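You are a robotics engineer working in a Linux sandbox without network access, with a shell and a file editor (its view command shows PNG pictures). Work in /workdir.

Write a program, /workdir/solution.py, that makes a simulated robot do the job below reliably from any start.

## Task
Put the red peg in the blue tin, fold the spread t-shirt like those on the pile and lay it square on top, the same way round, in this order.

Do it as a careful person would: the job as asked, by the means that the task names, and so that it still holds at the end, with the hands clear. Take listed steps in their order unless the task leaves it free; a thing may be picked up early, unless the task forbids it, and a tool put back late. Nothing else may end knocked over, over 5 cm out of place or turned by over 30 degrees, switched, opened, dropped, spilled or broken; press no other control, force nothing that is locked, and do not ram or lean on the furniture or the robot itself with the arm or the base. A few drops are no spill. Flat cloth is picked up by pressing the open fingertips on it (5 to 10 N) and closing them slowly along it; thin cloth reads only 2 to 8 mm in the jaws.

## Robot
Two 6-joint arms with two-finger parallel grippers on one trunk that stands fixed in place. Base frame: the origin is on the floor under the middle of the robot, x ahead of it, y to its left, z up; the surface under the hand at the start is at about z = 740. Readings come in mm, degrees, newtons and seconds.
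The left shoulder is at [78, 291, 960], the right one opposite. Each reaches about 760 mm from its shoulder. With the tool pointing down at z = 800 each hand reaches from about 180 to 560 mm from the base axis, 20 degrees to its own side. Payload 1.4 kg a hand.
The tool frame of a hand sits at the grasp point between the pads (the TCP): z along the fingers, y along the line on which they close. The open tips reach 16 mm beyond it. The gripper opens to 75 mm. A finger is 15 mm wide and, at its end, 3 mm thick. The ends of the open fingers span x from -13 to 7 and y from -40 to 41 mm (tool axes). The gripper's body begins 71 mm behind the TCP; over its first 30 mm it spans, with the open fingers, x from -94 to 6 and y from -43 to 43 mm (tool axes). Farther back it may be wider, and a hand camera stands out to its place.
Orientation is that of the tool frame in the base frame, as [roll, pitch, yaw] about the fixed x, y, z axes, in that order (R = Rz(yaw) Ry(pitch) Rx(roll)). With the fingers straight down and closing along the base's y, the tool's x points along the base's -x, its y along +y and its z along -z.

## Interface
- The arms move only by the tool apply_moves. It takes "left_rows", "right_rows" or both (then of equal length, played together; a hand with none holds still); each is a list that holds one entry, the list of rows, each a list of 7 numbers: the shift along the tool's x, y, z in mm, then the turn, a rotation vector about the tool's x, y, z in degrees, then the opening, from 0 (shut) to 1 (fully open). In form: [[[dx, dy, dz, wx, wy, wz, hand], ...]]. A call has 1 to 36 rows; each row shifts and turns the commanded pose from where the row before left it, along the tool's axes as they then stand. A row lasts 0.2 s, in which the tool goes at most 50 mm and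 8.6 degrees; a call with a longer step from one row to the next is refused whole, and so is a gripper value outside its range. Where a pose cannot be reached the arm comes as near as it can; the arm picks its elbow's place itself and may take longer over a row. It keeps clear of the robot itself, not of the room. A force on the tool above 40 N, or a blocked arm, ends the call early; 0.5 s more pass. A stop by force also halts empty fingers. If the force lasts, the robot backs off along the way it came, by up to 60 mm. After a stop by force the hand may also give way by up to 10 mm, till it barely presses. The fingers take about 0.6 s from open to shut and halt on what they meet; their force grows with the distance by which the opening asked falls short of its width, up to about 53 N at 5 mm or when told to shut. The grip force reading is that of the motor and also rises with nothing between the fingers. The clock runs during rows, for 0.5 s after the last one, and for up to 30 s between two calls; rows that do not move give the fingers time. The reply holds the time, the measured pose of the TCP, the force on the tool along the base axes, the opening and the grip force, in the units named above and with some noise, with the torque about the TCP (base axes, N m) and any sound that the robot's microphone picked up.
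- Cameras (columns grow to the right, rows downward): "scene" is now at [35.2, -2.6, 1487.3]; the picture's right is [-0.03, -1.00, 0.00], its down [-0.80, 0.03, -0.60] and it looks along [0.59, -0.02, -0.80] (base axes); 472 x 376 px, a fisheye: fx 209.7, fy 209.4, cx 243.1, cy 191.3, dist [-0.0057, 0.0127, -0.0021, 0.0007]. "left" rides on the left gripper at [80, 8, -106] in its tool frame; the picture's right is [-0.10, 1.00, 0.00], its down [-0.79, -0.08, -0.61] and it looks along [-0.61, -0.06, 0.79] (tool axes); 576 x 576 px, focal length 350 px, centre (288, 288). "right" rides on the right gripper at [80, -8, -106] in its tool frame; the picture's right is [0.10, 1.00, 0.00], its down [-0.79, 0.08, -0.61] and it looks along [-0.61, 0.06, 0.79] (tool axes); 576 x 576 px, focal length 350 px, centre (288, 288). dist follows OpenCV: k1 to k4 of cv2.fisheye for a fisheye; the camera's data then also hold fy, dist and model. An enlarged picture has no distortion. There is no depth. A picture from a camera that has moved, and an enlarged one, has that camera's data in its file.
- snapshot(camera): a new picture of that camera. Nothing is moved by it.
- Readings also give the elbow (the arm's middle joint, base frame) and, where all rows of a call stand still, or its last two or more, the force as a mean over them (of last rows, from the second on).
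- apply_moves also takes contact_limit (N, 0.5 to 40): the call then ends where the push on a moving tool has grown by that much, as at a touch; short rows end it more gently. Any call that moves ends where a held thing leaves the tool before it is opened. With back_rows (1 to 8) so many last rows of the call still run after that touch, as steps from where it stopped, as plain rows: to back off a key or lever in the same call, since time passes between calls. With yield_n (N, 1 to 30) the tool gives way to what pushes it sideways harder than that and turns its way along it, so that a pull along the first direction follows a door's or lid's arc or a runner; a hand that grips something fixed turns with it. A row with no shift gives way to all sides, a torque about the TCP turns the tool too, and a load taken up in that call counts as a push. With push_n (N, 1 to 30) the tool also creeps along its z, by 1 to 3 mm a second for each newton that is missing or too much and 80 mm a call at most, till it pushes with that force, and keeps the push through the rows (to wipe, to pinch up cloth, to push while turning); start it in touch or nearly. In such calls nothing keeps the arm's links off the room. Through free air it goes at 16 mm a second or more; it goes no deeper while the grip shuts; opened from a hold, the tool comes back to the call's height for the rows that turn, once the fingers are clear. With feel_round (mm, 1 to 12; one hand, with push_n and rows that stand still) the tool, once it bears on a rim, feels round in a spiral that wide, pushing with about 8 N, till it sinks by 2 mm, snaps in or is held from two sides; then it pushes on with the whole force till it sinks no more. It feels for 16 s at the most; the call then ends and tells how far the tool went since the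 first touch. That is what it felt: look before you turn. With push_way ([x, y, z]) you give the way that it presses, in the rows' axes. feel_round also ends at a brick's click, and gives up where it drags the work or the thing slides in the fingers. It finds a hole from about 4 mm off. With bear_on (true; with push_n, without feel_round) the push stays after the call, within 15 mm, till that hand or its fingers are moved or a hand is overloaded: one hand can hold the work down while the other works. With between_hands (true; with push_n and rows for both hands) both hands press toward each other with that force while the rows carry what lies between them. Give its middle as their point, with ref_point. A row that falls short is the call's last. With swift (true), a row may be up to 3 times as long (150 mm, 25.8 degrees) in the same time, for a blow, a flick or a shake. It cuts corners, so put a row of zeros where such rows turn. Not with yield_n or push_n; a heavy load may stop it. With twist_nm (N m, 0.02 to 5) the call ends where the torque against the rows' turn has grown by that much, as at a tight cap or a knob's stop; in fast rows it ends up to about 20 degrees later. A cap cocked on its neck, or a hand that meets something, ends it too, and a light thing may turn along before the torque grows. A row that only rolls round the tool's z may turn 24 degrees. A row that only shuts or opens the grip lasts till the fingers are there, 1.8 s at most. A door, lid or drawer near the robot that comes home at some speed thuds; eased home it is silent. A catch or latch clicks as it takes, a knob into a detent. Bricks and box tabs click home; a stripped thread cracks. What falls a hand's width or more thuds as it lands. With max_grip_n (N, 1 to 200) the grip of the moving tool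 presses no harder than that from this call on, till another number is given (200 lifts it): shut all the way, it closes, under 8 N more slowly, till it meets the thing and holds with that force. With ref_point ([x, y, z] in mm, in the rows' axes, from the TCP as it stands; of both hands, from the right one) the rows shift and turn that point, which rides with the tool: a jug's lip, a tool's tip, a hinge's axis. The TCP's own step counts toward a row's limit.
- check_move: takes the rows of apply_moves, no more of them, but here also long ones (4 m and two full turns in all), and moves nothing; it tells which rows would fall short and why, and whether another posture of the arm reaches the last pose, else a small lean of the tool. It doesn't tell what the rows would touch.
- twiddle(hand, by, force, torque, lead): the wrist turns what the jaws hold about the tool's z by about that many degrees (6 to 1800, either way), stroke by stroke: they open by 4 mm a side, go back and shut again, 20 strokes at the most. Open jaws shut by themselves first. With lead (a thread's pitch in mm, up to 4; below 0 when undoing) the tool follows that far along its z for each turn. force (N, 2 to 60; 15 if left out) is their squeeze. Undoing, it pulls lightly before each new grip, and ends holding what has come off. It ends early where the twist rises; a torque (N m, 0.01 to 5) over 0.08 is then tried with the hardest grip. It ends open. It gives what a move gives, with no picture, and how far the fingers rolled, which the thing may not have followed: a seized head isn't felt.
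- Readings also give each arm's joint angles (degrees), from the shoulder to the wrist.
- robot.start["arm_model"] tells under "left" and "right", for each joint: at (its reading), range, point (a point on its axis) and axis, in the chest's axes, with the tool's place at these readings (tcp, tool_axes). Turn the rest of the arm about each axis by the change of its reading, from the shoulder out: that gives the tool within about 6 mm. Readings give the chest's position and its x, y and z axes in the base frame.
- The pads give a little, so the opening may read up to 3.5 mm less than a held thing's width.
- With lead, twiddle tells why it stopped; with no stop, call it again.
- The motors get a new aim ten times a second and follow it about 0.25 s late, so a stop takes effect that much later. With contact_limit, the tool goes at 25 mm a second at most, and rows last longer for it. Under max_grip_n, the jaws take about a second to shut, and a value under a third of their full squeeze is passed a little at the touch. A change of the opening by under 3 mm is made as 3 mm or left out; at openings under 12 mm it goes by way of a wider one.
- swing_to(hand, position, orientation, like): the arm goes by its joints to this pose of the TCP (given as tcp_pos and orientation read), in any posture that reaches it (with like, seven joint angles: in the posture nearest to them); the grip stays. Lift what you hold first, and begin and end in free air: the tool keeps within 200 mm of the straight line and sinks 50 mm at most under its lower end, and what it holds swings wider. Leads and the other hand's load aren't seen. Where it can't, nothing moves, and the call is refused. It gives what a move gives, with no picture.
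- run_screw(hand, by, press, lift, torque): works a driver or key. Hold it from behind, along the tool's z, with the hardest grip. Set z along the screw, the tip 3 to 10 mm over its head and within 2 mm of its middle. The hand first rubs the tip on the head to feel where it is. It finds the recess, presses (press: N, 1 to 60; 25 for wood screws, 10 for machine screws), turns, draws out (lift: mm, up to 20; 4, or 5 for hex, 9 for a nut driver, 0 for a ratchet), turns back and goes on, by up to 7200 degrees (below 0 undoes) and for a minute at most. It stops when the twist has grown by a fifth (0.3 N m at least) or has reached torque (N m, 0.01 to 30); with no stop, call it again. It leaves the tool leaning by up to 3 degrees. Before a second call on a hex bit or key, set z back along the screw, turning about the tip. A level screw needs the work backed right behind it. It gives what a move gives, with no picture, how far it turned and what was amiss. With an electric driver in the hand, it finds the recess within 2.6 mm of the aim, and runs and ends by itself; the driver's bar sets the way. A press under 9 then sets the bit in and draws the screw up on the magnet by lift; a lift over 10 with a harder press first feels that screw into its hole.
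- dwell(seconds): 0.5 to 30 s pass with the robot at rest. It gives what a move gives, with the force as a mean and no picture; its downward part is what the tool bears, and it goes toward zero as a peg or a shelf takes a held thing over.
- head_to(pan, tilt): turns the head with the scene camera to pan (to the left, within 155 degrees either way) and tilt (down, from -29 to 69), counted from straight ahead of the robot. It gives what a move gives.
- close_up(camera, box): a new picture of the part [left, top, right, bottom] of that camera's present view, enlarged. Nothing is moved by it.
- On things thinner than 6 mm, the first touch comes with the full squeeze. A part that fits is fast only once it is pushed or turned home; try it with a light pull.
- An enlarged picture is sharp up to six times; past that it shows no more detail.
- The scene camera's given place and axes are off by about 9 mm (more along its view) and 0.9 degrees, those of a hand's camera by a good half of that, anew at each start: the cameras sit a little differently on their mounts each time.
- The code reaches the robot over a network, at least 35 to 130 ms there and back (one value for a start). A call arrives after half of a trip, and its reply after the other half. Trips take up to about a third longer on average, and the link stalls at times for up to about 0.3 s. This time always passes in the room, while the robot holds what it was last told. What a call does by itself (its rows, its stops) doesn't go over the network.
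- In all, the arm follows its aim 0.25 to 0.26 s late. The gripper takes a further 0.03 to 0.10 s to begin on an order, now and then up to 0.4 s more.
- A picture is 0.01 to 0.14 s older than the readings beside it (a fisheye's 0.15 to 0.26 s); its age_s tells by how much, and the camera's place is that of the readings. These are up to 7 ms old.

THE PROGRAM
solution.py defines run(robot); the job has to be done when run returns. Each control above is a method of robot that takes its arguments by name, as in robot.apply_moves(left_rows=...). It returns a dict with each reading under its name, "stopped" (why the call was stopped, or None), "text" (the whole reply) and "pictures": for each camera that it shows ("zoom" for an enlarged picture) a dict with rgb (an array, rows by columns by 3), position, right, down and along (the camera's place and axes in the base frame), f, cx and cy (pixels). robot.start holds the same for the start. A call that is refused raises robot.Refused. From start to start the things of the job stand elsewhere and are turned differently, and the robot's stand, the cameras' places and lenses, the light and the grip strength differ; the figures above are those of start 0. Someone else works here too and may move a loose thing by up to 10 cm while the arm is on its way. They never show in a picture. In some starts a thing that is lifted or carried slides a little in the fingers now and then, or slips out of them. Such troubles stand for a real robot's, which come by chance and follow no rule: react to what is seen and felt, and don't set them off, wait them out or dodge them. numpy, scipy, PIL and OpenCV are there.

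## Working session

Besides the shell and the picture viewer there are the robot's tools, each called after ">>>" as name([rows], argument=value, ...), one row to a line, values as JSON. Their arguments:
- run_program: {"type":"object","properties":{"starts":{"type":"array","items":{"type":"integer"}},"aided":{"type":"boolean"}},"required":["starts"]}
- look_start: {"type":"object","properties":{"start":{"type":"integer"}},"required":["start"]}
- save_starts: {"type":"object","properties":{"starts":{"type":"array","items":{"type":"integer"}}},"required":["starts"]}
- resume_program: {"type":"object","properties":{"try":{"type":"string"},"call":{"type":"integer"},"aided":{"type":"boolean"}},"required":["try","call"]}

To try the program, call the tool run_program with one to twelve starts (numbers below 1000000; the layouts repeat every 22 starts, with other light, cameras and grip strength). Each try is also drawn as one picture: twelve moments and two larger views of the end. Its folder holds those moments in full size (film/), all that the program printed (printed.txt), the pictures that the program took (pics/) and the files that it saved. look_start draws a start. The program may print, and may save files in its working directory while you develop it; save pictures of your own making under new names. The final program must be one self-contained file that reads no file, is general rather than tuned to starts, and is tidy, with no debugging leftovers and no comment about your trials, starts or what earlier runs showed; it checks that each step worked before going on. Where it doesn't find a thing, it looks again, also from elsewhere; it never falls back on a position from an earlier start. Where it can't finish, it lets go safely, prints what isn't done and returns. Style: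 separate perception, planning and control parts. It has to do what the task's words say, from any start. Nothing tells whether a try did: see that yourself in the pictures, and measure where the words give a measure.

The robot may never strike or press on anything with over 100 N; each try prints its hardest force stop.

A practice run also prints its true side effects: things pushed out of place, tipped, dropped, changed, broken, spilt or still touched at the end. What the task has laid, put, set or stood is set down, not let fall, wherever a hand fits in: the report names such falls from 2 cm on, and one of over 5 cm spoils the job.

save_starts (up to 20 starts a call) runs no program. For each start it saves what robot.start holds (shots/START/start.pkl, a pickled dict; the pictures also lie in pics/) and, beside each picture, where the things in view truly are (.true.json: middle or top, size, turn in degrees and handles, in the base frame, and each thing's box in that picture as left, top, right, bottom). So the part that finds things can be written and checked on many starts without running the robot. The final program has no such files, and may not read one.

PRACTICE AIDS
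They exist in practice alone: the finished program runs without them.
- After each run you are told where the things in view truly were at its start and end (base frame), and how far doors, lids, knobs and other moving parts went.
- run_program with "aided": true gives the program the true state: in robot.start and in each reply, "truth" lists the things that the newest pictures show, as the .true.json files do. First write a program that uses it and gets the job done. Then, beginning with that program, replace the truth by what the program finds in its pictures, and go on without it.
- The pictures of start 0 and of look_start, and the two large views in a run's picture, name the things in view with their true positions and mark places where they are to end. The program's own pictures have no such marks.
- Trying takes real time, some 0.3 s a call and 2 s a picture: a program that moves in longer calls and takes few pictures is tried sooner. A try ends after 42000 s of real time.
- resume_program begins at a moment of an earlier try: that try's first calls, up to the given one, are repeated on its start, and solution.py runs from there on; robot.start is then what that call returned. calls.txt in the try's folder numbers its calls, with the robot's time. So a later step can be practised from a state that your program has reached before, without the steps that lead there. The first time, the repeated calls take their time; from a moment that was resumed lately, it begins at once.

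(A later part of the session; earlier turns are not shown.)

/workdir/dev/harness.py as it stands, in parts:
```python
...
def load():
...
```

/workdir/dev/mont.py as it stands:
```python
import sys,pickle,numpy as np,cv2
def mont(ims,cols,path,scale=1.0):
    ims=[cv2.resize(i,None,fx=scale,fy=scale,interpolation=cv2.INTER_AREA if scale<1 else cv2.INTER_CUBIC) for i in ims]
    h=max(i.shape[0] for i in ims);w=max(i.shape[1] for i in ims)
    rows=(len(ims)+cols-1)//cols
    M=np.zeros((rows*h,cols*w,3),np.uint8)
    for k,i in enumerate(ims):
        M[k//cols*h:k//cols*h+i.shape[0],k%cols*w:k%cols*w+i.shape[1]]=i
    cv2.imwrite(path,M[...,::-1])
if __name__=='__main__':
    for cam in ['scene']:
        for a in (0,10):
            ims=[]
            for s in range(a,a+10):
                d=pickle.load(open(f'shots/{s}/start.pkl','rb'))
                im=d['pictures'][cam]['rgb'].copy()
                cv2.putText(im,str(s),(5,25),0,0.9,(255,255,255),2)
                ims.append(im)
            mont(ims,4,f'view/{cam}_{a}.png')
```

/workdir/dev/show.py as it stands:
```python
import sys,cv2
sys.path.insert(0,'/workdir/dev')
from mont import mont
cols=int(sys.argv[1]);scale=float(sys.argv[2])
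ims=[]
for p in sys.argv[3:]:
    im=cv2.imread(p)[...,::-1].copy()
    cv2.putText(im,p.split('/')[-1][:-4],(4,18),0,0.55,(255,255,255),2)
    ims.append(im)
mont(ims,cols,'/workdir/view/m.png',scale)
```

```bash
cd /workdir; cat dev/src/30_planning.py dev/src/40_control.py
```

```text
# ======================================================================
# Planning
# ======================================================================

PITCHES, ROLLS = np.arange(-35.0, 56, 5), np.arange(-75.0, 76, 5)
# Balls round the parts of a hand behind its fingers: place from the fingertips, and radius.
HAND_BALLS = np.array([[77, 0, -122, 25], [-15, 25, -102, 25], [-15, -25, -102, 25],
                       [-75, 25, -102, 25], [-75, -25, -102, 25], [-47, 0, -170, 45.0]])
PLATFORM_X, PLATFORM_Z = 162.0, 895.0       # its front and its top
LEVEL = 0.5         # a give in roll that keeps both fingertips on the cloth

Room = namedtuple("Room", "table tin pile")     # outlines of the table and of what stands on it


def excess(value):
    return np.maximum(value, 0) ** 2


def hand_balls(pose):
    return pose.tip[..., None, :] + HAND_BALLS[:, :3] @ inverse(pose.axes)


def platform_gap(pose):
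    """How far a hand stays from the platform that carries the arms."""
    balls = hand_balls(pose)
    return np.min(np.maximum(balls[..., 0] - PLATFORM_X, balls[..., 2] - PLATFORM_Z) - HAND_BALLS[:, 3], -1)


def lean_costs(arm, tips, yaws, pitch=(10, 25), roll=(0, 40), floor=TABLE_Z):
    """How awkward each lean of the hand is at each place.

    Pitch and roll each hold the wished angle and the give round it.
    """
    def column(value):
        return np.broadcast_to(value, len(tips))[:, None, None]

    leans = hand_axes(0, PITCHES[:, None], ROLLS)
    pose = Pose(tips[:, None, None], turn(column(yaws)[..., None] * UP) @ leans)
    lowest = np.min(hand_balls(Pose(np.zeros(3), leans))[..., 2] - HAND_BALLS[:, 3], -1)
    return (((PITCHES[:, None] - column(pitch[0])) / column(pitch[1])) ** 2
            + ((ROLLS - column(roll[0])) / column(roll[1])) ** 2
            + excess((9 - arm.solve(pose)[1]) / 2) + excess((22 - platform_gap(pose)) / 4)
            + excess((column(floor) + 25 - column(tips[:, 2]) - lowest) / 4))


def strain(arm, tips, yaws, **wishes):
    """How awkward each of these places is at its best lean."""
    return lean_costs(arm, tips, yaws, **wishes).min((1, 2))


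def hand_path(arm, tips, yaws, stiffness=(0.03, 0.004), **wishes):
    """Poses along the places that stay in reach and change their lean gently."""
    costs = lean_costs(arm, tips, yaws, **wishes)
    pitch_step = stiffness[0] * (PITCHES[:, None] - PITCHES) ** 2
    roll_step = stiffness[1] * (ROLLS[:, None] - ROLLS) ** 2
    for i in range(len(costs) - 2, -1, -1):
        ahead = np.min(costs[i + 1][None] + pitch_step[..., None], 1)
        costs[i] += np.min(ahead[:, None] + roll_step, 2)
    leans, step = [], 0
    for cost in costs:
        i, j = np.unravel_index(np.argmin(cost + step), cost.shape)
        leans.append((PITCHES[i], ROLLS[j]))
        step = pitch_step[i][:, None] + roll_step[j]
    leans = np.array(leans)
    if len(leans) > 4:
        leans[1:-1] = gaussian_filter1d(leans, 1.0, axis=0, mode="nearest")[1:-1]
    return Pose(tips, hand_axes(yaws, *leans.T))


def part(path, index):
    return Pose(path.tip[index], path.axes[index])


def hand_pose(arm, tip, yaw, **wishes):
    return part(hand_path(arm, np.array([tip], float), np.array([yaw], float), **wishes), 0)


def raised(pose, by):
    return pose._replace(tip=pose.tip + by * UP)


def park_pose(arm):
    """Beside the arm's base, where it hides little of the table."""
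    base = arm.pivots[0]
    heading = 0.0 if base[1] > 0 else -52.0
    return Pose(at_height(base + 230 * toward(heading), 950), hand_axes(heading / 2))


def survey_poses(arm, shirt, shot, count=12):
    """Varied poses from which a hand's camera sees the shirt's edge run two ways."""
    random = np.random.default_rng(0)
    side, tries = np.sign(arm.pivots[0, 1]), 1500
    tips = shirt.frame.point(random.uniform(-30, shirt.length, tries),
                             side * random.uniform(-0.6, 1.0, tries) * shirt.half_span,
                             random.choice([825.0, 825.0, 880.0, 950.0], tries))
    bearing = arm.bearing(tips)
    lean = turn(random.uniform(0, 35, (tries, 1)) * toward(bearing - 90))
    poses = Pose(tips, lean @ hand_axes(bearing + random.uniform(-105, 105, tries)))
    joints, margin = arm.solve(poses)
    edge, normals = shirt.frame.point(*shirt.outline.points[::4].T), shirt.outline.normals[::4]
    own = (edge - (tips + poses.axes @ shot.origin)[:, None]) @ poses.axes @ shot.axes
    x, y = own[..., 0] / own[..., 2], own[..., 1] / own[..., 2]
    seen = (own[..., 2] > 0) & (own[..., 2] < 380) & (abs(x) < 0.75) & (y > -0.75) & (y < 0.1)
    spread = np.linalg.eigvalsh(np.einsum("pe,ei,ej->pij", 1.0 * seen, normals, normals))[:, 0]
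    good = np.flatnonzero((margin > 8) & (spread > 9) & (tips[:, 0] > 240) & (platform_gap(poses) > 45))
    joints = joints[good] / [12, 10, 18, 12, 12, 40]
    chosen = [0]
    while len(chosen) < min(count, len(good)):
        chosen.append(np.argmax(norm(joints[:, None] - joints[chosen]).min(1)))
    return [part(poses, good[i]) for i in sorted(chosen, key=lambda i: joints[i, 5])]


def ring(corners):
    """The outline of a polygon."""
    return Outline(resample(at_height(np.r_[corners, corners[:1]], 0), 4.0)[:-1])


def crowding(room, points, gap=15.0, overhang=0.0):
    """How badly sets of points come near the tin or the pile, or lie off the table."""
    return (excess((gap - room.tin.distance(points).min(-1)) / 10)
            + excess((gap - room.pile.distance(points).min(-1)) / 10)
            + excess((room.table.distance(points).max(-1) - overhang) / 10))


def placements(middle, xs, ys, headings, length):
    """Frames of a thing this long, whose middle is shifted by xs and ys, as one stack."""
    x, y, heading = (a.ravel() for a in np.meshgrid(xs, ys, headings))
    return Frame(np.c_[x, y] + middle[:2], heading).moved(-length / 2)


def spread_out(frames, local):
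    """Local points (u, v) in each frame of a stack."""
    return Frame(frames.origin[:, None], frames.heading[:, None]).point(*np.asarray(local).T)


def cheapest(frames, rough, exact, tries=120):
    """The best frame of a stack; the exact cost is added only for those with a low rough one."""
    best = np.argsort(rough)[:tries]
    cost = rough[best] + exact(Frame(frames.origin[best], frames.heading[best]))
    choice = best[np.argmin(cost)]
    note("cheapest", frames.origin[choice], frames.heading[choice], rough[choice], cost.min())
    return Frame(frames.origin[choice], frames.heading[choice])


def between(first, second, shares, pivot):
    """Frames on the way from one to the other, on which the point pivot up u goes straight."""
    start, end = first.moved(pivot).origin, second.moved(pivot).origin
    shares = np.asarray(shares, float)
    return Frame(start + shares[..., None] * (end - start),
                 first.heading + shares * (second.heading - first.heading)).moved(-pivot)


def plan_peg(arm, peg, tin):
    """Poses for taking the peg and for setting it down, with the same lean so it stays level."""
    yaw = arm.bearing(peg.frame.origin) + (peg.frame.heading - arm.bearing(peg.frame.origin) + 90) % 180 - 90
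    tips = np.array([at_height(peg.frame.origin, TABLE_Z + 4), at_height(tin.centre, TABLE_Z + 9)])
    tips = np.r_[tips[:1], tips + 90 * UP, tips[1:]]
    yaws = np.repeat([yaw, arm.bearing(tin.centre)], 2)
    path = hand_path(arm, tips, yaws, stiffness=(1, 1), roll=(0, 3))
    return part(path, 0), part(path, 3)


class SideFold:
    """Both sides go under in one go.

    The hands pinch the hem and the shoulder on the right fold line and lift the shirt.
    They lay its left side down, turn back, and lay the body over it and the right side.
    """

    OPENING = 36.0      # of the fingers before a pinch
    INSET = 16.0        # of the pinches from the cloth's edge
    STRETCH = 12.0      # by which the hands aim farther apart than the cloth allows
    TURN_BACK = 22.0    # by which the hands are lower than the folded width when they turn back
    OVERRUN = 10.0
    DRAG = 5.0
    STEP = 22.0

    def __init__(self, arms, shirt, width):
        self.arms, self.shirt, self.half = arms, shirt, width / 2
        self.line = -(self.half - 3)
        self.pinches = {"left": (self.INSET, self.line),
                        "right": (shirt.shoulder(self.line) - self.INSET, self.line)}
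        long_side = shirt.half_span - self.line
        # (v, height) of the fingertips over the place where the folded strip will lie
        self.laying = np.array([
            [self.half + self.OVERRUN - (shirt.half_span - self.half) - 40, long_side + 25],
            [self.half + self.OVERRUN, width - self.TURN_BACK],
            [self.line - self.DRAG + 18, 30],
            [self.line - self.DRAG, 12]])

    def pinch_strain(self, frames):
        return sum(strain(self.arms[hand], frames.point(*at), frames.heading, roll=(0, LEVEL))
                   for hand, at in self.pinches.items())

    def lay_strain(self, frames):
        return sum(strain(self.arms[hand], frames.point(at[0], v, TABLE_Z + height), frames.heading)
                   for hand, at in self.pinches.items() for v, height in self.laying[:2]) / 3

    def paths(self, spread, strip, pinches):
        """The hands' paths from the pinches until the strip lies, and the row of turning back."""
        top, rows = self.laying[0], 16
        shares = np.linspace(0, 1, rows + 1)
        hanging = strip.moved(0, top[0] - self.line)
        lift = between(spread, hanging, np.clip(1.25 * shares - 0.25, 0, 1) ** 1.5, self.shirt.length / 2)
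        height = CLOTH_Z + top[1] * (0.3 * shares + 0.7 * np.sin(np.pi / 2 * shares) ** 2)
        down = resample(np.c_[self.laying[:2], [0, 0]], self.STEP)
        back = resample(np.c_[self.laying[1:], [0, 0, 0]], self.STEP)[1:]
        lay = np.r_[down[:1], down, back]
        paths = {}
        for (hand, at), away in zip(self.pinches.items(), (-1, 1)):
            u = at[0] + away * self.STRETCH / 2
            tips = np.r_[lift.point(u, self.line, height), strip.point(u, lay[:, 0], TABLE_Z + lay[:, 1])]
            tips[:rows + 1] += (1 - shares[:, None]) * (pinches[hand] - spread.point(*at))
            tips[0] = pinches[hand]
            yaws = np.r_[lift.heading, np.full(len(lay), strip.heading)]
            give = np.r_[LEVEL, np.full(len(tips) - 1, 40)]
            wish = np.r_[np.zeros(rows + 1), np.linspace(10, 35, len(lay))]
            paths[hand] = hand_path(self.arms[hand], tips, yaws, roll=(wish, give), stiffness=(0.08, 0.004))
        return paths, (rows + 1, rows + 2 + len(down))


def plan_slide(arms, shirt, start, fold, room):
    """Where to turn the spread shirt so the fold's pinches are in reach, and the paths there."""
    middle = shirt.length / 2
    rim = shirt.outline.points[::12]
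    ends = placements(start.moved(middle).origin, np.arange(-90, 31, 15), np.arange(-60, 91, 15),
                      np.arange(-75, -39, 5.0), shirt.length)
    half_way = between(start, ends, 0.5, middle)
    rough = (crowding(room, spread_out(ends, rim), overhang=5)
             + crowding(room, spread_out(half_way, rim), gap=0, overhang=60)
             + (norm(ends.moved(middle).origin - start.moved(middle).origin) / 70) ** 2
             + ((ends.heading + 45) / 25) ** 2)
    end = cheapest(ends, rough, fold.pinch_strain, 250)
    shares = np.linspace(0, 1, int(abs(end.heading - start.heading) / 6) + 2)
    frames = between(start, end, shares, middle)
    holds = np.array([[0.06 * shirt.length, 0.72 * shirt.half_width],
                      [0.76 * shirt.length, -0.84 * shirt.half_width]])
    taut = 6 * unit(holds[1] - holds[0]) * np.minimum(np.arange(len(shares)) / 2, 1)[:, None]
    paths = {}
    for hand, hold, away in zip(HANDS, holds, (-1, 1)):
        tips = frames.point(*(hold + away * taut).T)
        yaws = frames.heading + np.mean(arms[hand].bearing(tips) - frames.heading)
        paths[hand] = hand_path(arms[hand], tips, yaws, roll=(0, 12), stiffness=(0.03, 0.03))
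    return end, paths


def plan_strip(arms, shirt, spread, fold, room):
    """Where to lay the shirt with its sides under, so that both hands reach its middle."""
    middle = shirt.length / 2
    u, v = np.meshgrid(np.linspace(0, shirt.length, 10), np.linspace(-1, 1, 5) * fold.half)
    strips = placements(spread.moved(middle).origin, np.arange(-150, 31, 15), np.arange(-75, 76, 15),
                        np.arange(-130, -94, 5.0), shirt.length)
    rough = (crowding(room, spread_out(strips, np.c_[u.ravel(), v.ravel()]), gap=25, overhang=-20)
             + excess((strips.moved(middle).origin[:, 0] - 400) / 150))

    def exact(frames):
        return fold.lay_strain(frames) + sum(
            strain(arms[hand], frames.point(middle, side * (fold.half - 18)), frames.heading + 90,
                   roll=(0, 3), pitch=(wish, 25))
            for hand, side, wish in (("left", -1, 30), ("right", 1, -15)))

    return cheapest(strips, rough, exact, 250)


# ======================================================================
# Control
# ======================================================================

class Rig:
    """Moves the hands along paths of true poses, making up for the joints' errors."""

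    # How far a joint trails its command: so many degrees, and more for each N m of load.
    DRAG = np.array([0.2, 0.1, 0.1, 0.7, 0.35, 1.4])
    DRAG_PER_LOAD = np.array([0.0, 0.12, 0.12, 0.6, 0.0, 0.0])

    def __init__(self, robot):
        self.robot, self.reading = robot, robot.start
        self.arms = {hand: Arm(robot.start, hand) for hand in HANDS}
        self.aim = {hand: self.joints(hand) for hand in HANDS}      # true joint angles
        self.command = {hand: self.arms[hand].pose(self.aim[hand]) for hand in HANDS}
        self.sense = {hand: np.zeros(6) for hand in HANDS}          # of each joint's last motion
        self.opening = {hand: min(self.gap(hand), FULL_OPENING) for hand in HANDS}

    def call(self, name, **arguments):
        reply = getattr(self.robot, name)(**arguments)
        if "left_tcp_pos" in reply:
            self.reading = reply
        return reply

    def joints(self, hand):
        return np.array(self.reading[hand + "_joint angles"], float)[Arm.USED]

    def true_joints(self, hand):
        return self.joints(hand) + self.arms[hand].error(self.joints(hand))

    def pose(self, hand):
        return self.arms[hand].pose(self.true_joints(hand))

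    def aimed(self, hand):
        return self.arms[hand].pose(self.aim[hand])

    def gap(self, hand):
        return self.reading[hand + "_finger_gap"]

    def anchor(self, hand, pose=None):
        """Send a free hand to an absolute pose, after which its command is known exactly."""
        arm = self.arms[hand]
        aim = self.aim[hand] if pose is None else arm.solve(pose)[0]
        joints = aim - arm.error(aim)
        command = arm.pose(joints)
        self.call("swing_to", hand=hand, like=np.insert(joints, 2, 0).tolist(),
                  position=(command.tip - command.axes @ FINGERTIPS).tolist(),
                  orientation=Rotation.from_matrix(command.axes).as_euler("xyz", degrees=True).tolist())
        self.sense[hand] = np.clip((joints - self.joints(hand)) / self.drag(hand, aim), -1, 1)
        self.aim[hand], self.command[hand] = aim, command

    def drag(self, hand, joints):
        return self.DRAG + self.DRAG_PER_LOAD * abs(self.arms[hand].loads(joints))

    def commands(self, hand, aims):
        """The joint commands that bring an arm to these true angles, one after the other."""
        arm, sense, senses = self.arms[hand], self.sense[hand], []
        for step in np.diff(aims, axis=0, prepend=self.aim[hand][None]):
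            sense = np.clip(sense + step / 0.25, -1, 1)
            senses.append(sense)
        joints = aims - arm.error(aims) + np.array(senses) * self.drag(hand, aims)
        return np.clip(joints, arm.limits[:, 0], arm.limits[:, 1]), sense

    def rows(self, aims, openings):
        """Rows for joint paths of equal length, split where a step would be too long."""
        paths, senses, pieces = {}, {}, 1
        for hand, path in aims.items():
            joints, senses[hand] = self.commands(hand, path)
            joints = np.r_[[self.arms[hand].solve(self.command[hand])[0]], joints]
            pose = self.arms[hand].pose(joints)
            shift = norm(np.diff(pose.tip, axis=0))
            twist = norm(turn_vector(inverse(pose.axes[:-1]) @ pose.axes[1:]))
            pieces = np.maximum(pieces, np.ceil(np.maximum(shift / 45, twist / 8.2))).astype(int)
            paths[hand] = np.c_[joints, np.r_[self.opening[hand], openings[hand]]]
        marks = np.concatenate([i + np.arange(1, n + 1) / n for i, n in enumerate(pieces)])
        rows, ends = {}, {}
        for hand, path in paths.items():
            path = np.stack([np.interp(marks, np.arange(len(path)), c) for c in path.T], 1)
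            pose, last = self.arms[hand].pose(path[:, :6]), self.command[hand]
            axes = np.r_[[last.axes], pose.axes]
            centres = np.r_[[last.tip], pose.tip] - axes @ FINGERTIPS
            back = inverse(axes[:-1])
            rows[hand] = np.c_[apply(back, np.diff(centres, axis=0)), turn_vector(back @ axes[1:]),
                               np.clip(path[:, 6] / FULL_OPENING, 0, 1)]
            ends[hand] = Pose(pose.tip[-1], pose.axes[-1]), senses[hand]
        return rows, ends

    def play(self, aims, opening=None, **options):
        """Run the arms through true joint angles, a row each; opening in mm, one or one a row."""
        count = len(next(iter(aims.values())))
        openings = {hand: np.broadcast_to(self.opening[hand] if opening is None else opening, count)
                    for hand in aims}
        rows, ends = self.rows(aims, openings)
        for first in range(0, len(next(iter(rows.values()))), 36):
            reply = self.call("apply_moves", **options, **{
                hand + "_rows": [part[first:first + 36].tolist()] for hand, part in rows.items()})
            short = [line for line in reply["text"].splitlines() if "out of reach" in line]
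            if reply["stopped"] or short:
                for hand in aims:
                    self.aim[hand] = self.true_joints(hand)
                    self.command[hand] = self.arms[hand].pose(self.joints(hand))
                raise Trouble("a move ended early: " + (reply["stopped"] or short[0]))
        for hand in aims:
            self.command[hand], self.sense[hand] = ends[hand]
            self.aim[hand], self.opening[hand] = aims[hand][-1], openings[hand][-1]

    def solve(self, paths):
        aims = {}
        for hand, path in paths.items():
            aims[hand], margin = self.arms[hand].solve(path)
            if np.min(margin) < -1:
                raise Trouble(f"the {hand} hand cannot reach where it should go")
        return aims

    def follow(self, paths, opening=None, **options):
        self.play(self.solve(paths), opening, **options)

    def shift(self, offsets, rows, opening=None, **options):
        """Move hands straight by these offsets in so many rows."""
        shares = np.arange(1, rows + 1)[:, None] / rows
        poses = {hand: self.aimed(hand) for hand in offsets}
        self.follow({hand: Pose(pose.tip + shares * offsets[hand], np.stack([pose.axes] * rows))
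                     for hand, pose in poses.items()}, opening, **options)

    def travel(self, goals, opening=None):
        """Move hands through free air, never lower than the start or the goal."""
        ends = self.solve(goals)
        rows = max(2, *(int(np.ceil(abs(end - self.aim[hand]).max() / 6)) for hand, end in ends.items()))
        shares = np.arange(1, rows + 1)[:, None] / rows
        aims = {}
        for hand, end in ends.items():
            path = self.arms[hand].pose(self.aim[hand] + shares * (end - self.aim[hand]))
            floor = min(self.aimed(hand).tip[2], goals[hand].tip[2])
            aims[hand] = self.arms[hand].solve(path._replace(
                tip=at_height(path.tip, np.maximum(path.tip[:, 2], floor))))[0]
        self.play(aims, opening)

    def settle(self, hands, tolerance=2.0):
        """Nudge free hands until their fingertips are over the places aimed at."""
        goals = {hand: self.aim[hand] for hand in hands}
        nudges = {hand: np.zeros(6) for hand in hands}
        for _ in range(3):
            off = [hand for hand in hands
                   if norm((self.pose(hand).tip - self.arms[hand].pose(goals[hand]).tip)[:2]) > tolerance]
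            if not off:
                break
            for hand in off:
                nudges[hand] += 0.8 * (goals[hand] - self.true_joints(hand))
            self.play({hand: (goals[hand] + nudges[hand])[None] for hand in off})


class Eyes:
    """Takes pictures and places their cameras where the calibration found them."""

    def __init__(self, rig):
        self.rig = rig
        self.scene_error = np.zeros(6)
        self.shifts = {hand: np.zeros(3) for hand in HANDS}
        self.mounts = {hand: np.eye(3) for hand in HANDS}
        self.fisheye = None

    def aim_head(self, pan, tilt):
        self.rig.call("head_to", pan=pan, tilt=tilt)
        self.fisheye = self.rig.call("snapshot", camera="scene")["pictures"]["scene"]

    def scene(self, points, margin=8):
        """An enlarged view of the part of the scene that holds these points."""
        pixels = fisheye_pixels(self.fisheye, points)
        middle, half = (pixels.max(0) + pixels.min(0)) / 2, np.ptp(pixels, axis=0).max() / 2 + margin
        size = np.array(self.fisheye["rgb"].shape[1::-1])
        box = np.r_[np.clip(middle - max(half, 30), 0, size), np.clip(middle + max(half, 30), 0, size)]
        view = View(self.rig.call("close_up", camera="scene", box=box.astype(int).tolist())["pictures"]["zoom"])
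        return self.corrected(view)

    def corrected(self, view):
        view.origin = view.origin + self.scene_error[:3]
        view.axes = turn(self.scene_error[3:]) @ view.axes
        return view

    def shot(self, hand):
        """A hand's picture with its camera as given."""
        view = View(self.rig.call("snapshot", camera=hand)["pictures"][hand])
        joints = self.rig.joints(hand)
        read = self.rig.arms[hand].pose(joints)
        return Shot(joints, (view.origin - read.tip) @ read.axes, read.axes.T @ view.axes, view)

    def hand(self, hand):
        shot, pose = self.shot(hand), self.rig.pose(hand)
        axes = pose.axes @ self.mounts[hand]
        shot.view.origin = pose.tip + axes @ (shot.origin + self.shifts[hand])
        shot.view.axes = axes @ shot.axes
        return shot.view
```

```bash
cd /workdir; cat dev/src/50_job.py; cat dev/dry.py; ls runs; ls runs/009_start132; cat runs/009_start132/log.txt; tail -20 runs/009_start132/calls.txt
```

```text
# ======================================================================
# The job
# ======================================================================

WORK_AREA = np.array([[x, y, TABLE_Z] for x in (180, 850) for y in (-800, 450)], float)
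PRESS_DEPTH = 11.0


class Job:
    def __init__(self, robot):
        self.rig = Rig(robot)
        self.eyes, self.arms = Eyes(self.rig), self.rig.arms

    def park(self, *hands):
        self.rig.travel({hand: park_pose(self.arms[hand]) for hand in hands or HANDS})

    def get_ready(self):
        rig, eyes = self.rig, self.eyes
        eyes.aim_head(-15, 58)
        for hand in HANDS:
            rig.anchor(hand, park_pose(self.arms[hand]))
        wide = eyes.scene(WORK_AREA)
        table = find_table(wide)
        rough = wide.on_level(cloth_borders(wide, table)[0], CLOTH_Z)
        scene = eyes.scene(rough)
        border = smoothed(cloth_borders(scene, table)[0])
        shirt = Shirt(scene.on_level(border, CLOTH_Z))
        shots = {}
        for hand in HANDS:
            shots[hand] = [eyes.shot(hand)]
            for pose in survey_poses(self.arms[hand], shirt, shots[hand][0]):
                rig.travel({hand: pose}, FULL_OPENING)
                rig.call("dwell", seconds=0.5)
                shots[hand].append(eyes.shot(hand))
                record("shot", hand, rig.joints(hand), rig.aim[hand], rig.command[hand], rig.sense[hand])
            self.park(hand)
            eyes.shifts[hand] = fingertip_shift(shots[hand], rig.gap(hand))
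        eyes.scene_error, eyes.mounts, misfit = calibrate(self.arms, shots, eyes.shifts, scene, border)
        note("calibrated", misfit, eyes.scene_error, eyes.shifts, [a.offset for a in self.arms.values()])
        for hand in HANDS:
            rig.aim[hand] = rig.true_joints(hand)
        self.shirt = Shirt(eyes.corrected(scene).on_level(border, CLOTH_Z))
        self.table = find_table(eyes.corrected(wide))
        near = wide.covered_by(self.table)
        self.tin = find_tin(wide, near)
        pile = wide.on_level(cloth_borders(wide, self.table)[1], TABLE_Z + 25)
        view = eyes.scene(pile, 10)
        border = min(cloth_borders(view, self.table), key=lambda b: norm(b.mean(0) - view.pixels(pile.mean(0))))
        self.pile = fit_block([(view, border)], rough_block(pile, 42.0), [20, 20, 2])
        s = self.shirt
        note("shirt", s.frame, s.length, s.half_width, s.half_span, "tin", self.tin, "pile", self.pile)

    def room(self):
        return Room(ring(self.table), ring(tin_rims(self.tin)[:48]),
                    ring(block_corners(self.pile)[[0, 2, 6, 4]]))

    def off_shirt(self, view):
        inner = self.shirt.frame.point(*(self.shirt.outline.points * [1, 0.55]).T)
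        return view.covered_by(self.table) & ~view.covered_by(inner) & ~view.covered_by(block_corners(self.pile))

    def peg_to_tin(self):
        rig, eyes, hand = self.rig, self.eyes, "left"
        view = eyes.scene(WORK_AREA * [1, 0.7, 1] + [0, 150, 0])
        peg = find_peg(view, self.off_shirt(view))
        for height in (90, 35):
            take, put = plan_peg(self.arms[hand], peg, self.tin)
            rig.travel({hand: raised(take, height)}, 50)
            view = eyes.hand(hand)
            seen = find_peg(view, self.off_shirt(view))
            note("peg", peg, "->", seen)
            peg = seen or peg
        take, put = plan_peg(self.arms[hand], peg, self.tin)
        rig.travel({hand: raised(take, 28)})
        rig.settle([hand])
        rig.shift({hand: -28 * UP}, 3)
        note("at peg", rig.pose(hand).tip - take.tip)
        rig.shift({hand: 0 * UP}, 1, 0, max_grip_n=20)
        held = rig.gap(hand)
        rig.shift({hand: 90 * UP}, 3)
        rig.travel({hand: raised(put, 90)})
        view = eyes.hand(hand)
        note("gap", held, rig.gap(hand), "tin", self.tin, find_tin(view, view.covered_by(self.table), self.tin))
        rig.travel({hand: raised(put, 50)})
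        rig.settle([hand])
        rig.shift({hand: -50 * UP}, 4)
        note("at tin", rig.pose(hand).tip - put.tip)
        rig.shift({hand: 0 * UP}, 1, held + 14, max_grip_n=200)
        rig.shift({hand: 90 * UP}, 3)
        eyes.hand(hand)

    def hover(self, poses, opening):
        """Bring the fingertips just over these poses."""
        self.rig.travel({hand: raised(pose, 75) for hand, pose in poses.items()}, opening)
        self.rig.shift({hand: -50 * UP for hand in poses}, 3)
        self.rig.settle(list(poses))
        note("hover", {hand: self.rig.pose(hand).tip - raised(pose, 25).tip for hand, pose in poses.items()})

    def turn_shirt(self):
        rig = self.rig
        self.fold = SideFold(self.arms, self.shirt, 189.0)
        end, paths = plan_slide(self.arms, self.shirt, self.shirt.frame, self.fold, self.room())
        self.hover({hand: part(path, 0) for hand, path in paths.items()}, 15)
        rig.shift({hand: -28 * UP for hand in HANDS}, 3)
        note("pressed", {hand: rig.pose(hand).tip - path.tip[0] for hand, path in paths.items()})
        rig.follow({hand: raised(path, -3) for hand, path in paths.items()}, push_n=3)
        note("slid", {hand: rig.pose(hand).tip - path.tip[-1] for hand, path in paths.items()})
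        rig.shift({hand: np.array([-25, 0, 90]) for hand in HANDS}, 3)
        for hand in HANDS:
            rig.anchor(hand, park_pose(self.arms[hand]))
        self.spread = end

    def fold_sides(self):
        rig, shirt, fold = self.rig, self.shirt, self.fold
        view = self.eyes.scene(self.spread.point(*shirt.outline.points.T), 12)
        edge = view.on_level(view.cloth_edge(800), CLOTH_Z)
        spread, share = shirt.locate(edge, self.spread)
        local = {hand: shirt.locate(edge, spread, at) for hand, at in fold.pinches.items()}
        pinches = {hand: local[hand][0].point(*at) for hand, at in fold.pinches.items()}
        note("spread", self.spread, spread, share, local, norm(pinches["left"] - pinches["right"]), fold.pinches)
        self.strip = plan_strip(self.arms, shirt, spread, fold, self.room())
        paths, marks = fold.paths(spread, self.strip, pinches)
        aims = rig.solve(paths)
        self.hover({hand: part(path, 0) for hand, path in paths.items()}, fold.OPENING)
        self.pinch(HANDS, fold.OPENING)
        for a, b in zip((1, *marks), (*marks, None)):
            rig.play({hand: aim[a:b] for hand, aim in aims.items()})
            note("fold", {hand: (rig.pose(hand).tip - rig.aimed(hand).tip, rig.gap(hand)) for hand in HANDS})
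            peek(self, self.strip.moved(shirt.length / 2))
        self.let_go(HANDS)
        self.park()
        peek(self, self.strip.moved(shirt.length / 2), True)

    def pinch(self, hands, opening):
        rig = self.rig
        rig.shift({hand: -(25 + PRESS_DEPTH) * UP for hand in hands}, 3)
        note("pressed", {hand: (rig.pose(hand).tip - rig.aimed(hand).tip, rig.reading[hand + "_contact_force"]) for hand in hands})
        rig.shift({hand: -0.5 * UP for hand in hands}, 5, np.maximum(np.linspace(0.75, -0.25, 5), 0) * opening)
        note("pinched", {hand: (rig.pose(hand).tip - rig.aimed(hand).tip, rig.gap(hand), rig.reading[hand + "_grip_force"]) for hand in hands})

    def let_go(self, hands):
        rig = self.rig
        rig.shift({hand: 0 * UP for hand in hands}, 1, 18)
        rig.shift({hand: 45 * UP - 45 * rig.aimed(hand).axes[:, 2] for hand in hands}, 3)

"""planner dry run over the layouts, with true places"""
import sys;sys.path.insert(0,'/workdir/dev')
from harness import *
import json
os.chdir('/tmp');m=load();globals().update({k:v for k,v in m.__dict__.items() if not k.startswith('__')});m.note=lambda *a:print('   ',*[np.round(x,1) if not isinstance(x,str) else x for x in a])
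D=pickle.load(open('/workdir/runs/006_start3/cal.pkl','rb'));sc=View(D['scene'][2]);S0=Shirt(sc.on_level(smoothed(cloth_borders(sc,find_table(View(D['scene'][0])))[0]),CLOTH_Z))
def layout(s):
    T={}
    for c in ('scene','left','right'):
        for t in json.load(open(f'/workdir/shots/{s}/pics/000_{c}.true.json'))['things']: T[t['name']]=t
    st=pickle.load(open(f'/workdir/shots/{s}/start.pkl','rb'));arms={h:Arm(st,h) for h in HANDS}
    oc=np.array(T['yellow t-shirt']['own_corners']);S0.frame=Frame((oc[0]+oc[1])[:2]/2,6.);c=T['yellow t-shirt']['centre']
    p=T.get('folded yellow t-shirt',dict(centre=[c[0]-70,c[1]-365],yaw=-90))
    pile=Block(Frame(np.array(p['centre'][:2]),p['yaw']+90),229,189,42);tin=Tin(np.array(T['blue tin']['centre'][:2]),50,45)
    table=np.array([[c[0]-263,c[1]-616],[c[0]+487,c[1]-616],[c[0]+487,c[1]+570],[c[0]-263,c[1]+570.]])
    peg=Block(Frame(np.array(T['red peg']['centre'][:2]),T['red peg']['yaw']),72,18,16)
    return arms,S0,pile,tin,peg,Room(ring(table),ring(tin_rims(tin)[:48]),ring(block_corners(pile)[[0,2,6,4]]))
def leans(arm,path):
    z=path.axes[...,2];return 'margin %.0f tilt %s'%(arm.solve(path)[1].min(),np.degrees(np.arccos(-z[...,2]))[::5].round())
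if __name__=='__main__':
  for s in map(int,sys.argv[1:]):
    arms,S,pile,tin,peg,room=layout(s);print(s,S.frame);t=time.time()
    print('    peg',[ (arms['left'].solve(p)[1].round(),np.degrees(np.arccos(-p.axes[2,2])).round()) for p in plan_peg(arms['left'],peg,tin)])
    fold=SideFold(arms,S,189.);end,P=plan_slide(arms,S,S.frame,fold,room)
    for h in HANDS: print('    slide',h,leans(arms[h],P[h]))
    strip=plan_strip(arms,S,end,fold,room);P,marks=fold.paths(end,strip,{h:end.point(*a) for h,a in fold.pinches.items()})
    for h in HANDS: print('    fold',h,leans(arms[h],P[h]))
    print('    centre',end.moved(225).origin,strip.moved(225).origin,marks,len(P['left'].tip),'time %.1f'%(time.time()-t))
002_start1
003_start0
004_start0
005_start0
005_start22
005_start44
006_start0
006_start1
006_start110
006_start2
006_start22
006_start3
006_start4
006_start44
006_start66
006_start88
007_start132
008_start132
009_start132
009_start133
009_start134
009_start135
009_start141
009_start143
calls.txt
ck_foldsides_194.5.pkl
ck_getready_116.4.pkl
ck_pegtotin_136.2.pkl
ck_turnshirt_154.4.pkl
film
film.png
log.txt
peek01.png
peek02.png
peek03.png
peek04.png
pics
printed.txt
rec.pkl
solution.py
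t=114.5 w=254 calibrated 0.76 [-0.2  3.6  8.9  0.5  0.8 -2.2] {l:[-0.5 -4.4  5.4] r:[-1.5 -2.8  3.3]} ([ 1.9 -2.   1.5 -3.2 -0.8  3.6] [-1.9 -1.5  0.8  1.8  1.4  0.6])
t=114.5 w=257 shirt ([ 260.7 -173.5] 3.8) 447.3 166.3 257.7 tin ([428.9 219. ] 49.8 34.6) pile (([ 384.5 -535. ] -6.0) 198.2 155.7 41.1)
t=116.4 w=258 checkpoint getready
t=118.7 w=264 peg (([444.9 103.8] 2.01) 63.9 16.7 15.9) -> (([447.8 104.6] 5.1) 70.5 15.7 15.9)
t=119.9 w=267 peg (([447.8 104.6] 5.1) 70.5 15.7 15.9) -> (([449.8 106. ] 4.5) 70.6 15.6 15.8)
t=122.2 w=272 at peg [-1.9 -0.3 -2.5]
t=129.2 w=291 gap 14.8 14.8 tin ([428.9 219. ] 49.8 34.6) ([426.7 215.7] 50.4 34.9)
t=132.6 w=300 at tin [ 1.7 -1.9  0.3]
t=136.2 w=308 checkpoint pegtotin
t=136.2 w=309 cheapest [340.7  -0.7] -45.0 0.05 0.05
t=145.2 w=328 hover {l:[ 0.6  0.8 -2.3] r:[ 6.5 -0.4  9. ]}
t=146.6 w=341 pressed {l:[ 0.3 -0.1  2.3] r:[ 3.1 -1.9 -0.9]}
t=149.4 w=430 slid {l:[ 0.3 -6.1 -0.5] r:[41.8  2.   0.2]}
t=154.4 w=477 checkpoint turnshirt
t=154.4 w=478 spread ([340.7  -0.7] -45.0) ([343.8  -7.6] -42.5) 0.66 {l:(([346.8 -12.6] -41.0) 1.00) r:(([345.6  -3.5] -43.1) 1.00)} 383.7 {l:(16.0 -91.5) r:(410.2 -91.5)}
t=154.4 w=480 cheapest [442.5  31.5] -100.0 0.00 0.59
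t=162.4 w=498 hover {l:[ 1.7 -0.4 -2.8] r:[-5.6 -0.1 -3.6]}
t=163.6 w=514 pressed {l:([-1.1 -2.1 10.5] (-1.80 0.80 5.8)) r:([-2.   0.8 10.2] (1.00 0.40 10.6))}
t=170.6 w=719 pinched {l:([ 2.2 -7.5 10.9] 3.4 34.6) r:([ 3.3  0.9 10.6] 3.7 22.4)}
t=174.7 w=812 fold {l:([ 0.9 -2.4 -4.8] 3.2) r:([-4.5  7.3  2.4] 3.6)}
t=178.7 w=905 fold {l:([-1.7 -4.7 -0.5] 3.2) r:([-0.2  5.  -2.3] 3.6)}
t=181.8 w=985 fold {l:([-2.1 -4.2 -0.7] 3.2) r:([ 1.2  4.3 -0.2] 3.6)}
t=194.5 w=1065 checkpoint foldsides
113 154.4 s dwell
114 154.5 s close_up
115 158.8 s apply_moves
116 160.0 s apply_moves
117 160.8 s apply_moves
118 161.6 s apply_moves
119 162.4 s apply_moves
120 163.6 s apply_moves
121 170.6 s apply_moves
122 174.7 s apply_moves
123 174.8 s close_up
124 178.7 s apply_moves
125 178.8 s close_up
126 181.8 s apply_moves
127 181.9 s close_up
128 187.5 s apply_moves
129 188.8 s apply_moves
130 193.3 s apply_moves
131 193.3 s close_up
132 194.5 s dwell
```

View /workdir/start0/pics/000_scene.png

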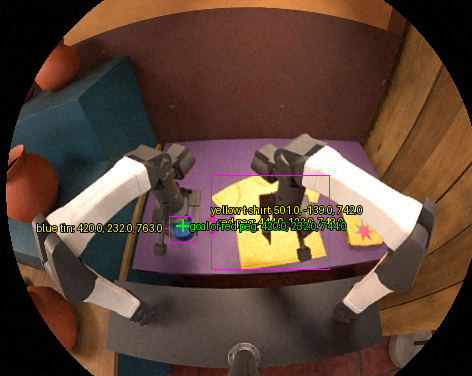

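```bash
cd /workdir; ls runs/009_start132/pics | tail -20; python3 dev/show.py 2 1 runs/009_start132/peek0[1-4].png; cat shots/0/pics/000_scene.true.json | head -120
```

```text
101_zoom.json
101_zoom.png
103_left.json
103_left.png
105_left.json
105_left.png
113_left.json
113_left.png
119_left.json
119_left.png
135_zoom.json
135_zoom.png
146_zoom.json
146_zoom.png
148_zoom.json
148_zoom.png
151_zoom.json
151_zoom.png
156_zoom.json
156_zoom.png
{"time_s": 0.0, "things": [{"name": "red peg", "centre": [444.0, 122.0, 748.0], "size": [72.0, 18.0, 16.0], "yaw": 6.0, "tilt": 0, "foot_top_z": [740.0, 756.0], "box": [209, 217, 214, 233]}, {"name": "blue tin inside", "top": [420.0, 232.0, 744.0], "size": [84.0, 84.0], "yaw": -24.0}, {"name": "yellow t-shirt", "centre": [501.0, -139.0, 742.0], "corners": [[589.0, 124.0, 743.0], [253.0, 2.0, 742.0], [288.0, -329.0, 742.0], [642.0, -378.0, 743.0]], "top_z": 748.0, "own_corners": [[253.0, 2.0, 742.0], [288.0, -329.0, 742.0], [642.0, -378.0, 743.0], [589.0, 124.0, 743.0]], "lies_open": 1.0, "neck": [703.0, -118.0, 742.0], "box": [211, 175, 329, 269]}, {"name": "blue tin", "centre": [420.0, 232.0, 763.0], "size": [100.0, 100.0, 45.0], "yaw": -114.0, "tilt": 0, "foot_top_z": [740.0, 785.0], "box": [169, 216, 195, 242]}]}
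```

View /workdir/view/m.png

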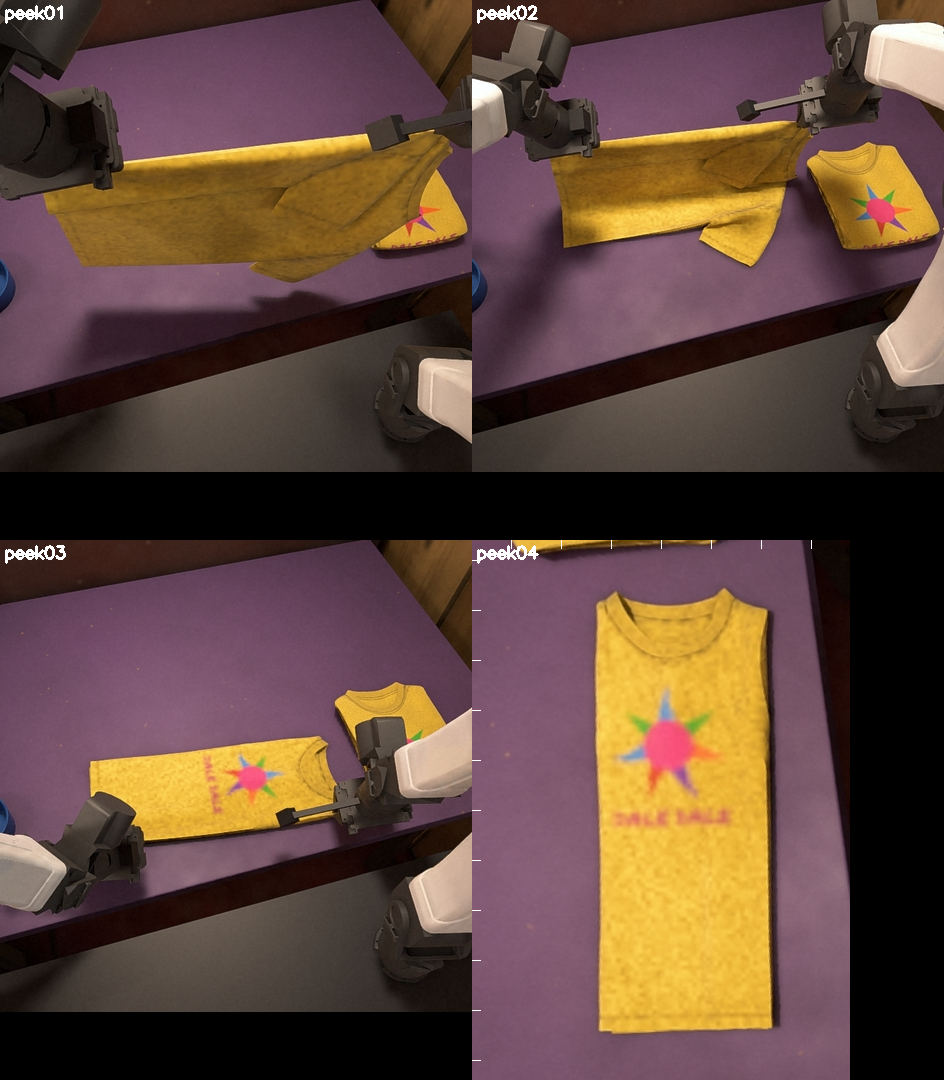

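```bash
cd /workdir; ls runs/009_start132/film; grep -l "folded yellow" shots/*/pics/*.true.json | head -3; python3 - <<'E'
import json,glob
for f in sorted(glob.glob('shots/*/pics/*.true.json'))[:30]:
    for t in json.load(open(f))['things']:
        if 'folded' in t['name']: print(f,t)
E
cat runs/009_start132/printed.txt; python3 dev/show.py 2 1 runs/009_start132/pics/101_zoom.png runs/009_start132/pics/099_zoom.png runs/009_start132/pics/113_left.png runs/009_start132/pics/119_left.png; ls runs/009_start132/pics | grep zoom.png
```

```text
00_0s.png
01_8s.png
02_30s.png
03_41s.png
04_62s.png
05_74s.png
06_97s.png
07_115s.png
08_136s.png
09_152s.png
10_182s.png
11_195s.png
shots/1/pics/000_left.true.json
shots/1/pics/000_right.true.json
shots/1/pics/000_scene.true.json
shots/1/pics/000_left.true.json {'name': 'folded yellow t-shirt', 'centre': [471.0, -564.0, 771.0], 'size': [189.0, 229.0, 21.0], 'yaw': -74.0, 'tilt': 0, 'foot_top_z': [761.0, 782.0]}
shots/1/pics/000_right.true.json {'name': 'folded yellow t-shirt', 'centre': [471.0, -564.0, 771.0], 'size': [189.0, 229.0, 21.0], 'yaw': -74.0, 'tilt': 0, 'foot_top_z': [761.0, 782.0]}
shots/1/pics/000_scene.true.json {'name': 'folded yellow t-shirt', 'centre': [471.0, -564.0, 771.0], 'size': [189.0, 229.0, 21.0], 'yaw': -74.0, 'tilt': 0, 'foot_top_z': [761.0, 782.0], 'box': [371, 154, 399, 200]}
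shots/10/pics/000_left.true.json {'name': 'folded yellow t-shirt', 'centre': [472.0, -480.0, 771.0], 'size': [189.0, 229.0, 21.0], 'yaw': -75.0, 'tilt': 0, 'foot_top_z': [761.0, 782.0]}
shots/10/pics/000_left.true.json {'name': 'folded yellow t-shirt', 'centre': [486.0, -479.0, 750.0], 'size': [189.0, 229.0, 21.0], 'yaw': -77.0, 'tilt': 0, 'foot_top_z': [738.0, 762.0]}
shots/10/pics/000_right.true.json {'name': 'folded yellow t-shirt', 'centre': [472.0, -480.0, 771.0], 'size': [189.0, 229.0, 21.0], 'yaw': -75.0, 'tilt': 0, 'foot_top_z': [761.0, 782.0], 'box': [0, 163, 77, 307]}
shots/10/pics/000_right.true.json {'name': 'folded yellow t-shirt', 'centre': [486.0, -479.0, 750.0], 'size': [189.0, 229.0, 21.0], 'yaw': -77.0, 'tilt': 0, 'foot_top_z': [738.0, 762.0], 'box': [0, 129, 82, 301]}
shots/10/pics/000_scene.true.json {'name': 'folded yellow t-shirt', 'centre': [472.0, -480.0, 771.0], 'size': [189.0, 229.0, 21.0], 'yaw': -75.0, 'tilt': 0, 'foot_top_z': [761.0, 782.0], 'box': [251, 116, 287, 159]}
shots/10/pics/000_scene.true.json {'name': 'folded yellow t-shirt', 'centre': [486.0, -479.0, 750.0], 'size': [189.0, 229.0, 21.0], 'yaw': -77.0, 'tilt': 0, 'foot_top_z': [738.0, 762.0], 'box': [251, 135, 285, 160]}
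shots/11/pics/000_left.true.json {'name': 'folded yellow t-shirt', 'centre': [469.0, -583.0, 771.0], 'size': [189.0, 229.0, 21.0], 'yaw': -112.0, 'tilt': 0, 'foot_top_z': [761.0, 782.0]}
shots/11/pics/000_right.true.json {'name': 'folded yellow t-shirt', 'centre': [469.0, -583.0, 771.0], 'size': [189.0, 229.0, 21.0], 'yaw': -112.0, 'tilt': 0, 'foot_top_z': [761.0, 782.0], 'box': [0, 175, 46, 328]}
shots/11/pics/000_scene.true.json {'name': 'folded yellow t-shirt', 'centre': [469.0, -583.0, 771.0], 'size': [189.0, 229.0, 21.0], 'yaw': -112.0, 'tilt': 0, 'foot_top_z': [761.0, 782.0], 'box': [336, 119, 374, 165]}
shots/13/pics/000_left.true.json {'name': 'folded yellow t-shirt', 'centre': [438.0, -518.0, 771.0], 'size': [189.0, 229.0, 21.0], 'yaw': -104.0, 'tilt': 0, 'foot_top_z': [761.0, 782.0]}
shots/13/pics/000_left.true.json {'name': 'folded yellow t-shirt', 'centre': [446.0, -529.0, 750.0], 'size': [189.0, 229.0, 21.0], 'yaw': -107.0, 'tilt': 0, 'foot_top_z': [738.0, 762.0]}
shots/13/pics/000_right.true.json {'name': 'folded yellow t-shirt', 'centre': [438.0, -518.0, 771.0], 'size': [189.0, 229.0, 21.0], 'yaw': -104.0, 'tilt': 0, 'foot_top_z': [761.0, 782.0], 'box': [0, 264, 8, 304]}
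shots/13/pics/000_right.true.json {'name': 'folded yellow t-shirt', 'centre': [446.0, -529.0, 750.0], 'size': [189.0, 229.0, 21.0], 'yaw': -107.0, 'tilt': 0, 'foot_top_z': [738.0, 762.0], 'box': [0, 199, 12, 295]}
shots/13/pics/000_scene.true.json {'name': 'folded yellow t-shirt', 'centre': [438.0, -518.0, 771.0], 'size': [189.0, 229.0, 21.0], 'yaw': -104.0, 'tilt': 0, 'foot_top_z': [761.0, 782.0], 'box': [248, 104, 279, 141]}
shots/13/pics/000_scene.true.json {'name': 'folded yellow t-shirt', 'centre': [446.0, -529.0, 750.0], 'size': [189.0, 229.0, 21.0], 'yaw': -107.0, 'tilt': 0, 'foot_top_z': [738.0, 762.0]}
shots/14/pics/000_left.true.json {'name': 'folded yellow t-shirt', 'centre': [448.0, -543.0, 771.0], 'size': [189.0, 229.0, 21.0], 'yaw': -84.0, 'tilt': 0, 'foot_top_z': [761.0, 782.0]}
shots/14/pics/000_left.true.json {'name': 'folded yellow t-shirt', 'centre': [461.0, -546.0, 750.0], 'size': [189.0, 229.0, 21.0], 'yaw': -86.0, 'tilt': 0, 'foot_top_z': [738.0, 762.0]}
shots/14/pics/000_right.true.json {'name': 'folded yellow t-shirt', 'centre': [448.0, -543.0, 771.0], 'size': [189.0, 229.0, 21.0], 'yaw': -84.0, 'tilt': 0, 'foot_top_z': [761.0, 782.0], 'box': [0, 231, 40, 317]}
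shots/14/pics/000_right.true.json {'name': 'folded yellow t-shirt', 'centre': [461.0, -546.0, 750.0], 'size': [189.0, 229.0, 21.0], 'yaw': -86.0, 'tilt': 0, 'foot_top_z': [738.0, 762.0], 'box': [0, 202, 47, 311]}
shots/14/pics/000_scene.true.json {'name': 'folded yellow t-shirt', 'centre': [448.0, -543.0, 771.0], 'size': [189.0, 229.0, 21.0], 'yaw': -84.0, 'tilt': 0, 'foot_top_z': [761.0, 782.0], 'box': [315, 116, 346, 161]}
shots/14/pics/000_scene.true.json {'name': 'folded yellow t-shirt', 'centre': [461.0, -546.0, 750.0], 'size': [189.0, 229.0, 21.0], 'yaw': -86.0, 'tilt': 0, 'foot_top_z': [738.0, 762.0], 'box': [315, 126, 338, 162]}
shots/15/pics/000_left.true.json {'name': 'folded yellow t-shirt', 'centre': [494.0, -581.0, 771.0], 'size': [189.0, 229.0, 21.0], 'yaw': -91.0, 'tilt': 0, 'foot_top_z': [761.0, 782.0]}
shots/15/pics/000_left.true.json {'name': 'folded yellow t-shirt', 'centre': [504.0, -591.0, 750.0], 'size': [189.0, 229.0, 21.0], 'yaw': -94.0, 'tilt': 0, 'foot_top_z': [738.0, 762.0]}
shots/15/pics/000_right.true.json {'name': 'folded yellow t-shirt', 'centre': [494.0, -581.0, 771.0], 'size': [189.0, 229.0, 21.0], 'yaw': -91.0, 'tilt': 0, 'foot_top_z': [761.0, 782.0], 'box': [0, 287, 12, 317]}
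shots/15/pics/000_right.true.json {'name': 'folded yellow t-shirt', 'centre': [504.0, -591.0, 750.0], 'size': [189.0, 229.0, 21.0], 'yaw': -94.0, 'tilt': 0, 'foot_top_z': [738.0, 762.0], 'box': [0, 265, 16, 309]}
shots/15/pics/000_scene.true.json {'name': 'folded yellow t-shirt', 'centre': [494.0, -581.0, 771.0], 'size': [189.0, 229.0, 21.0], 'yaw': -91.0, 'tilt': 0, 'foot_top_z': [761.0, 782.0], 'box': [382, 164, 411, 211]}
shots/15/pics/000_scene.true.json {'name': 'folded yellow t-shirt', 'centre': [504.0, -591.0, 750.0], 'size': [189.0, 229.0, 21.0], 'yaw': -94.0, 'tilt': 0, 'foot_top_z': [738.0, 762.0], 'box': [381, 166, 399, 212]}
005_zoom.png
006_zoom.png
099_zoom.png
101_zoom.png
135_zoom.png
146_zoom.png
148_zoom.png
151_zoom.png
156_zoom.png
```

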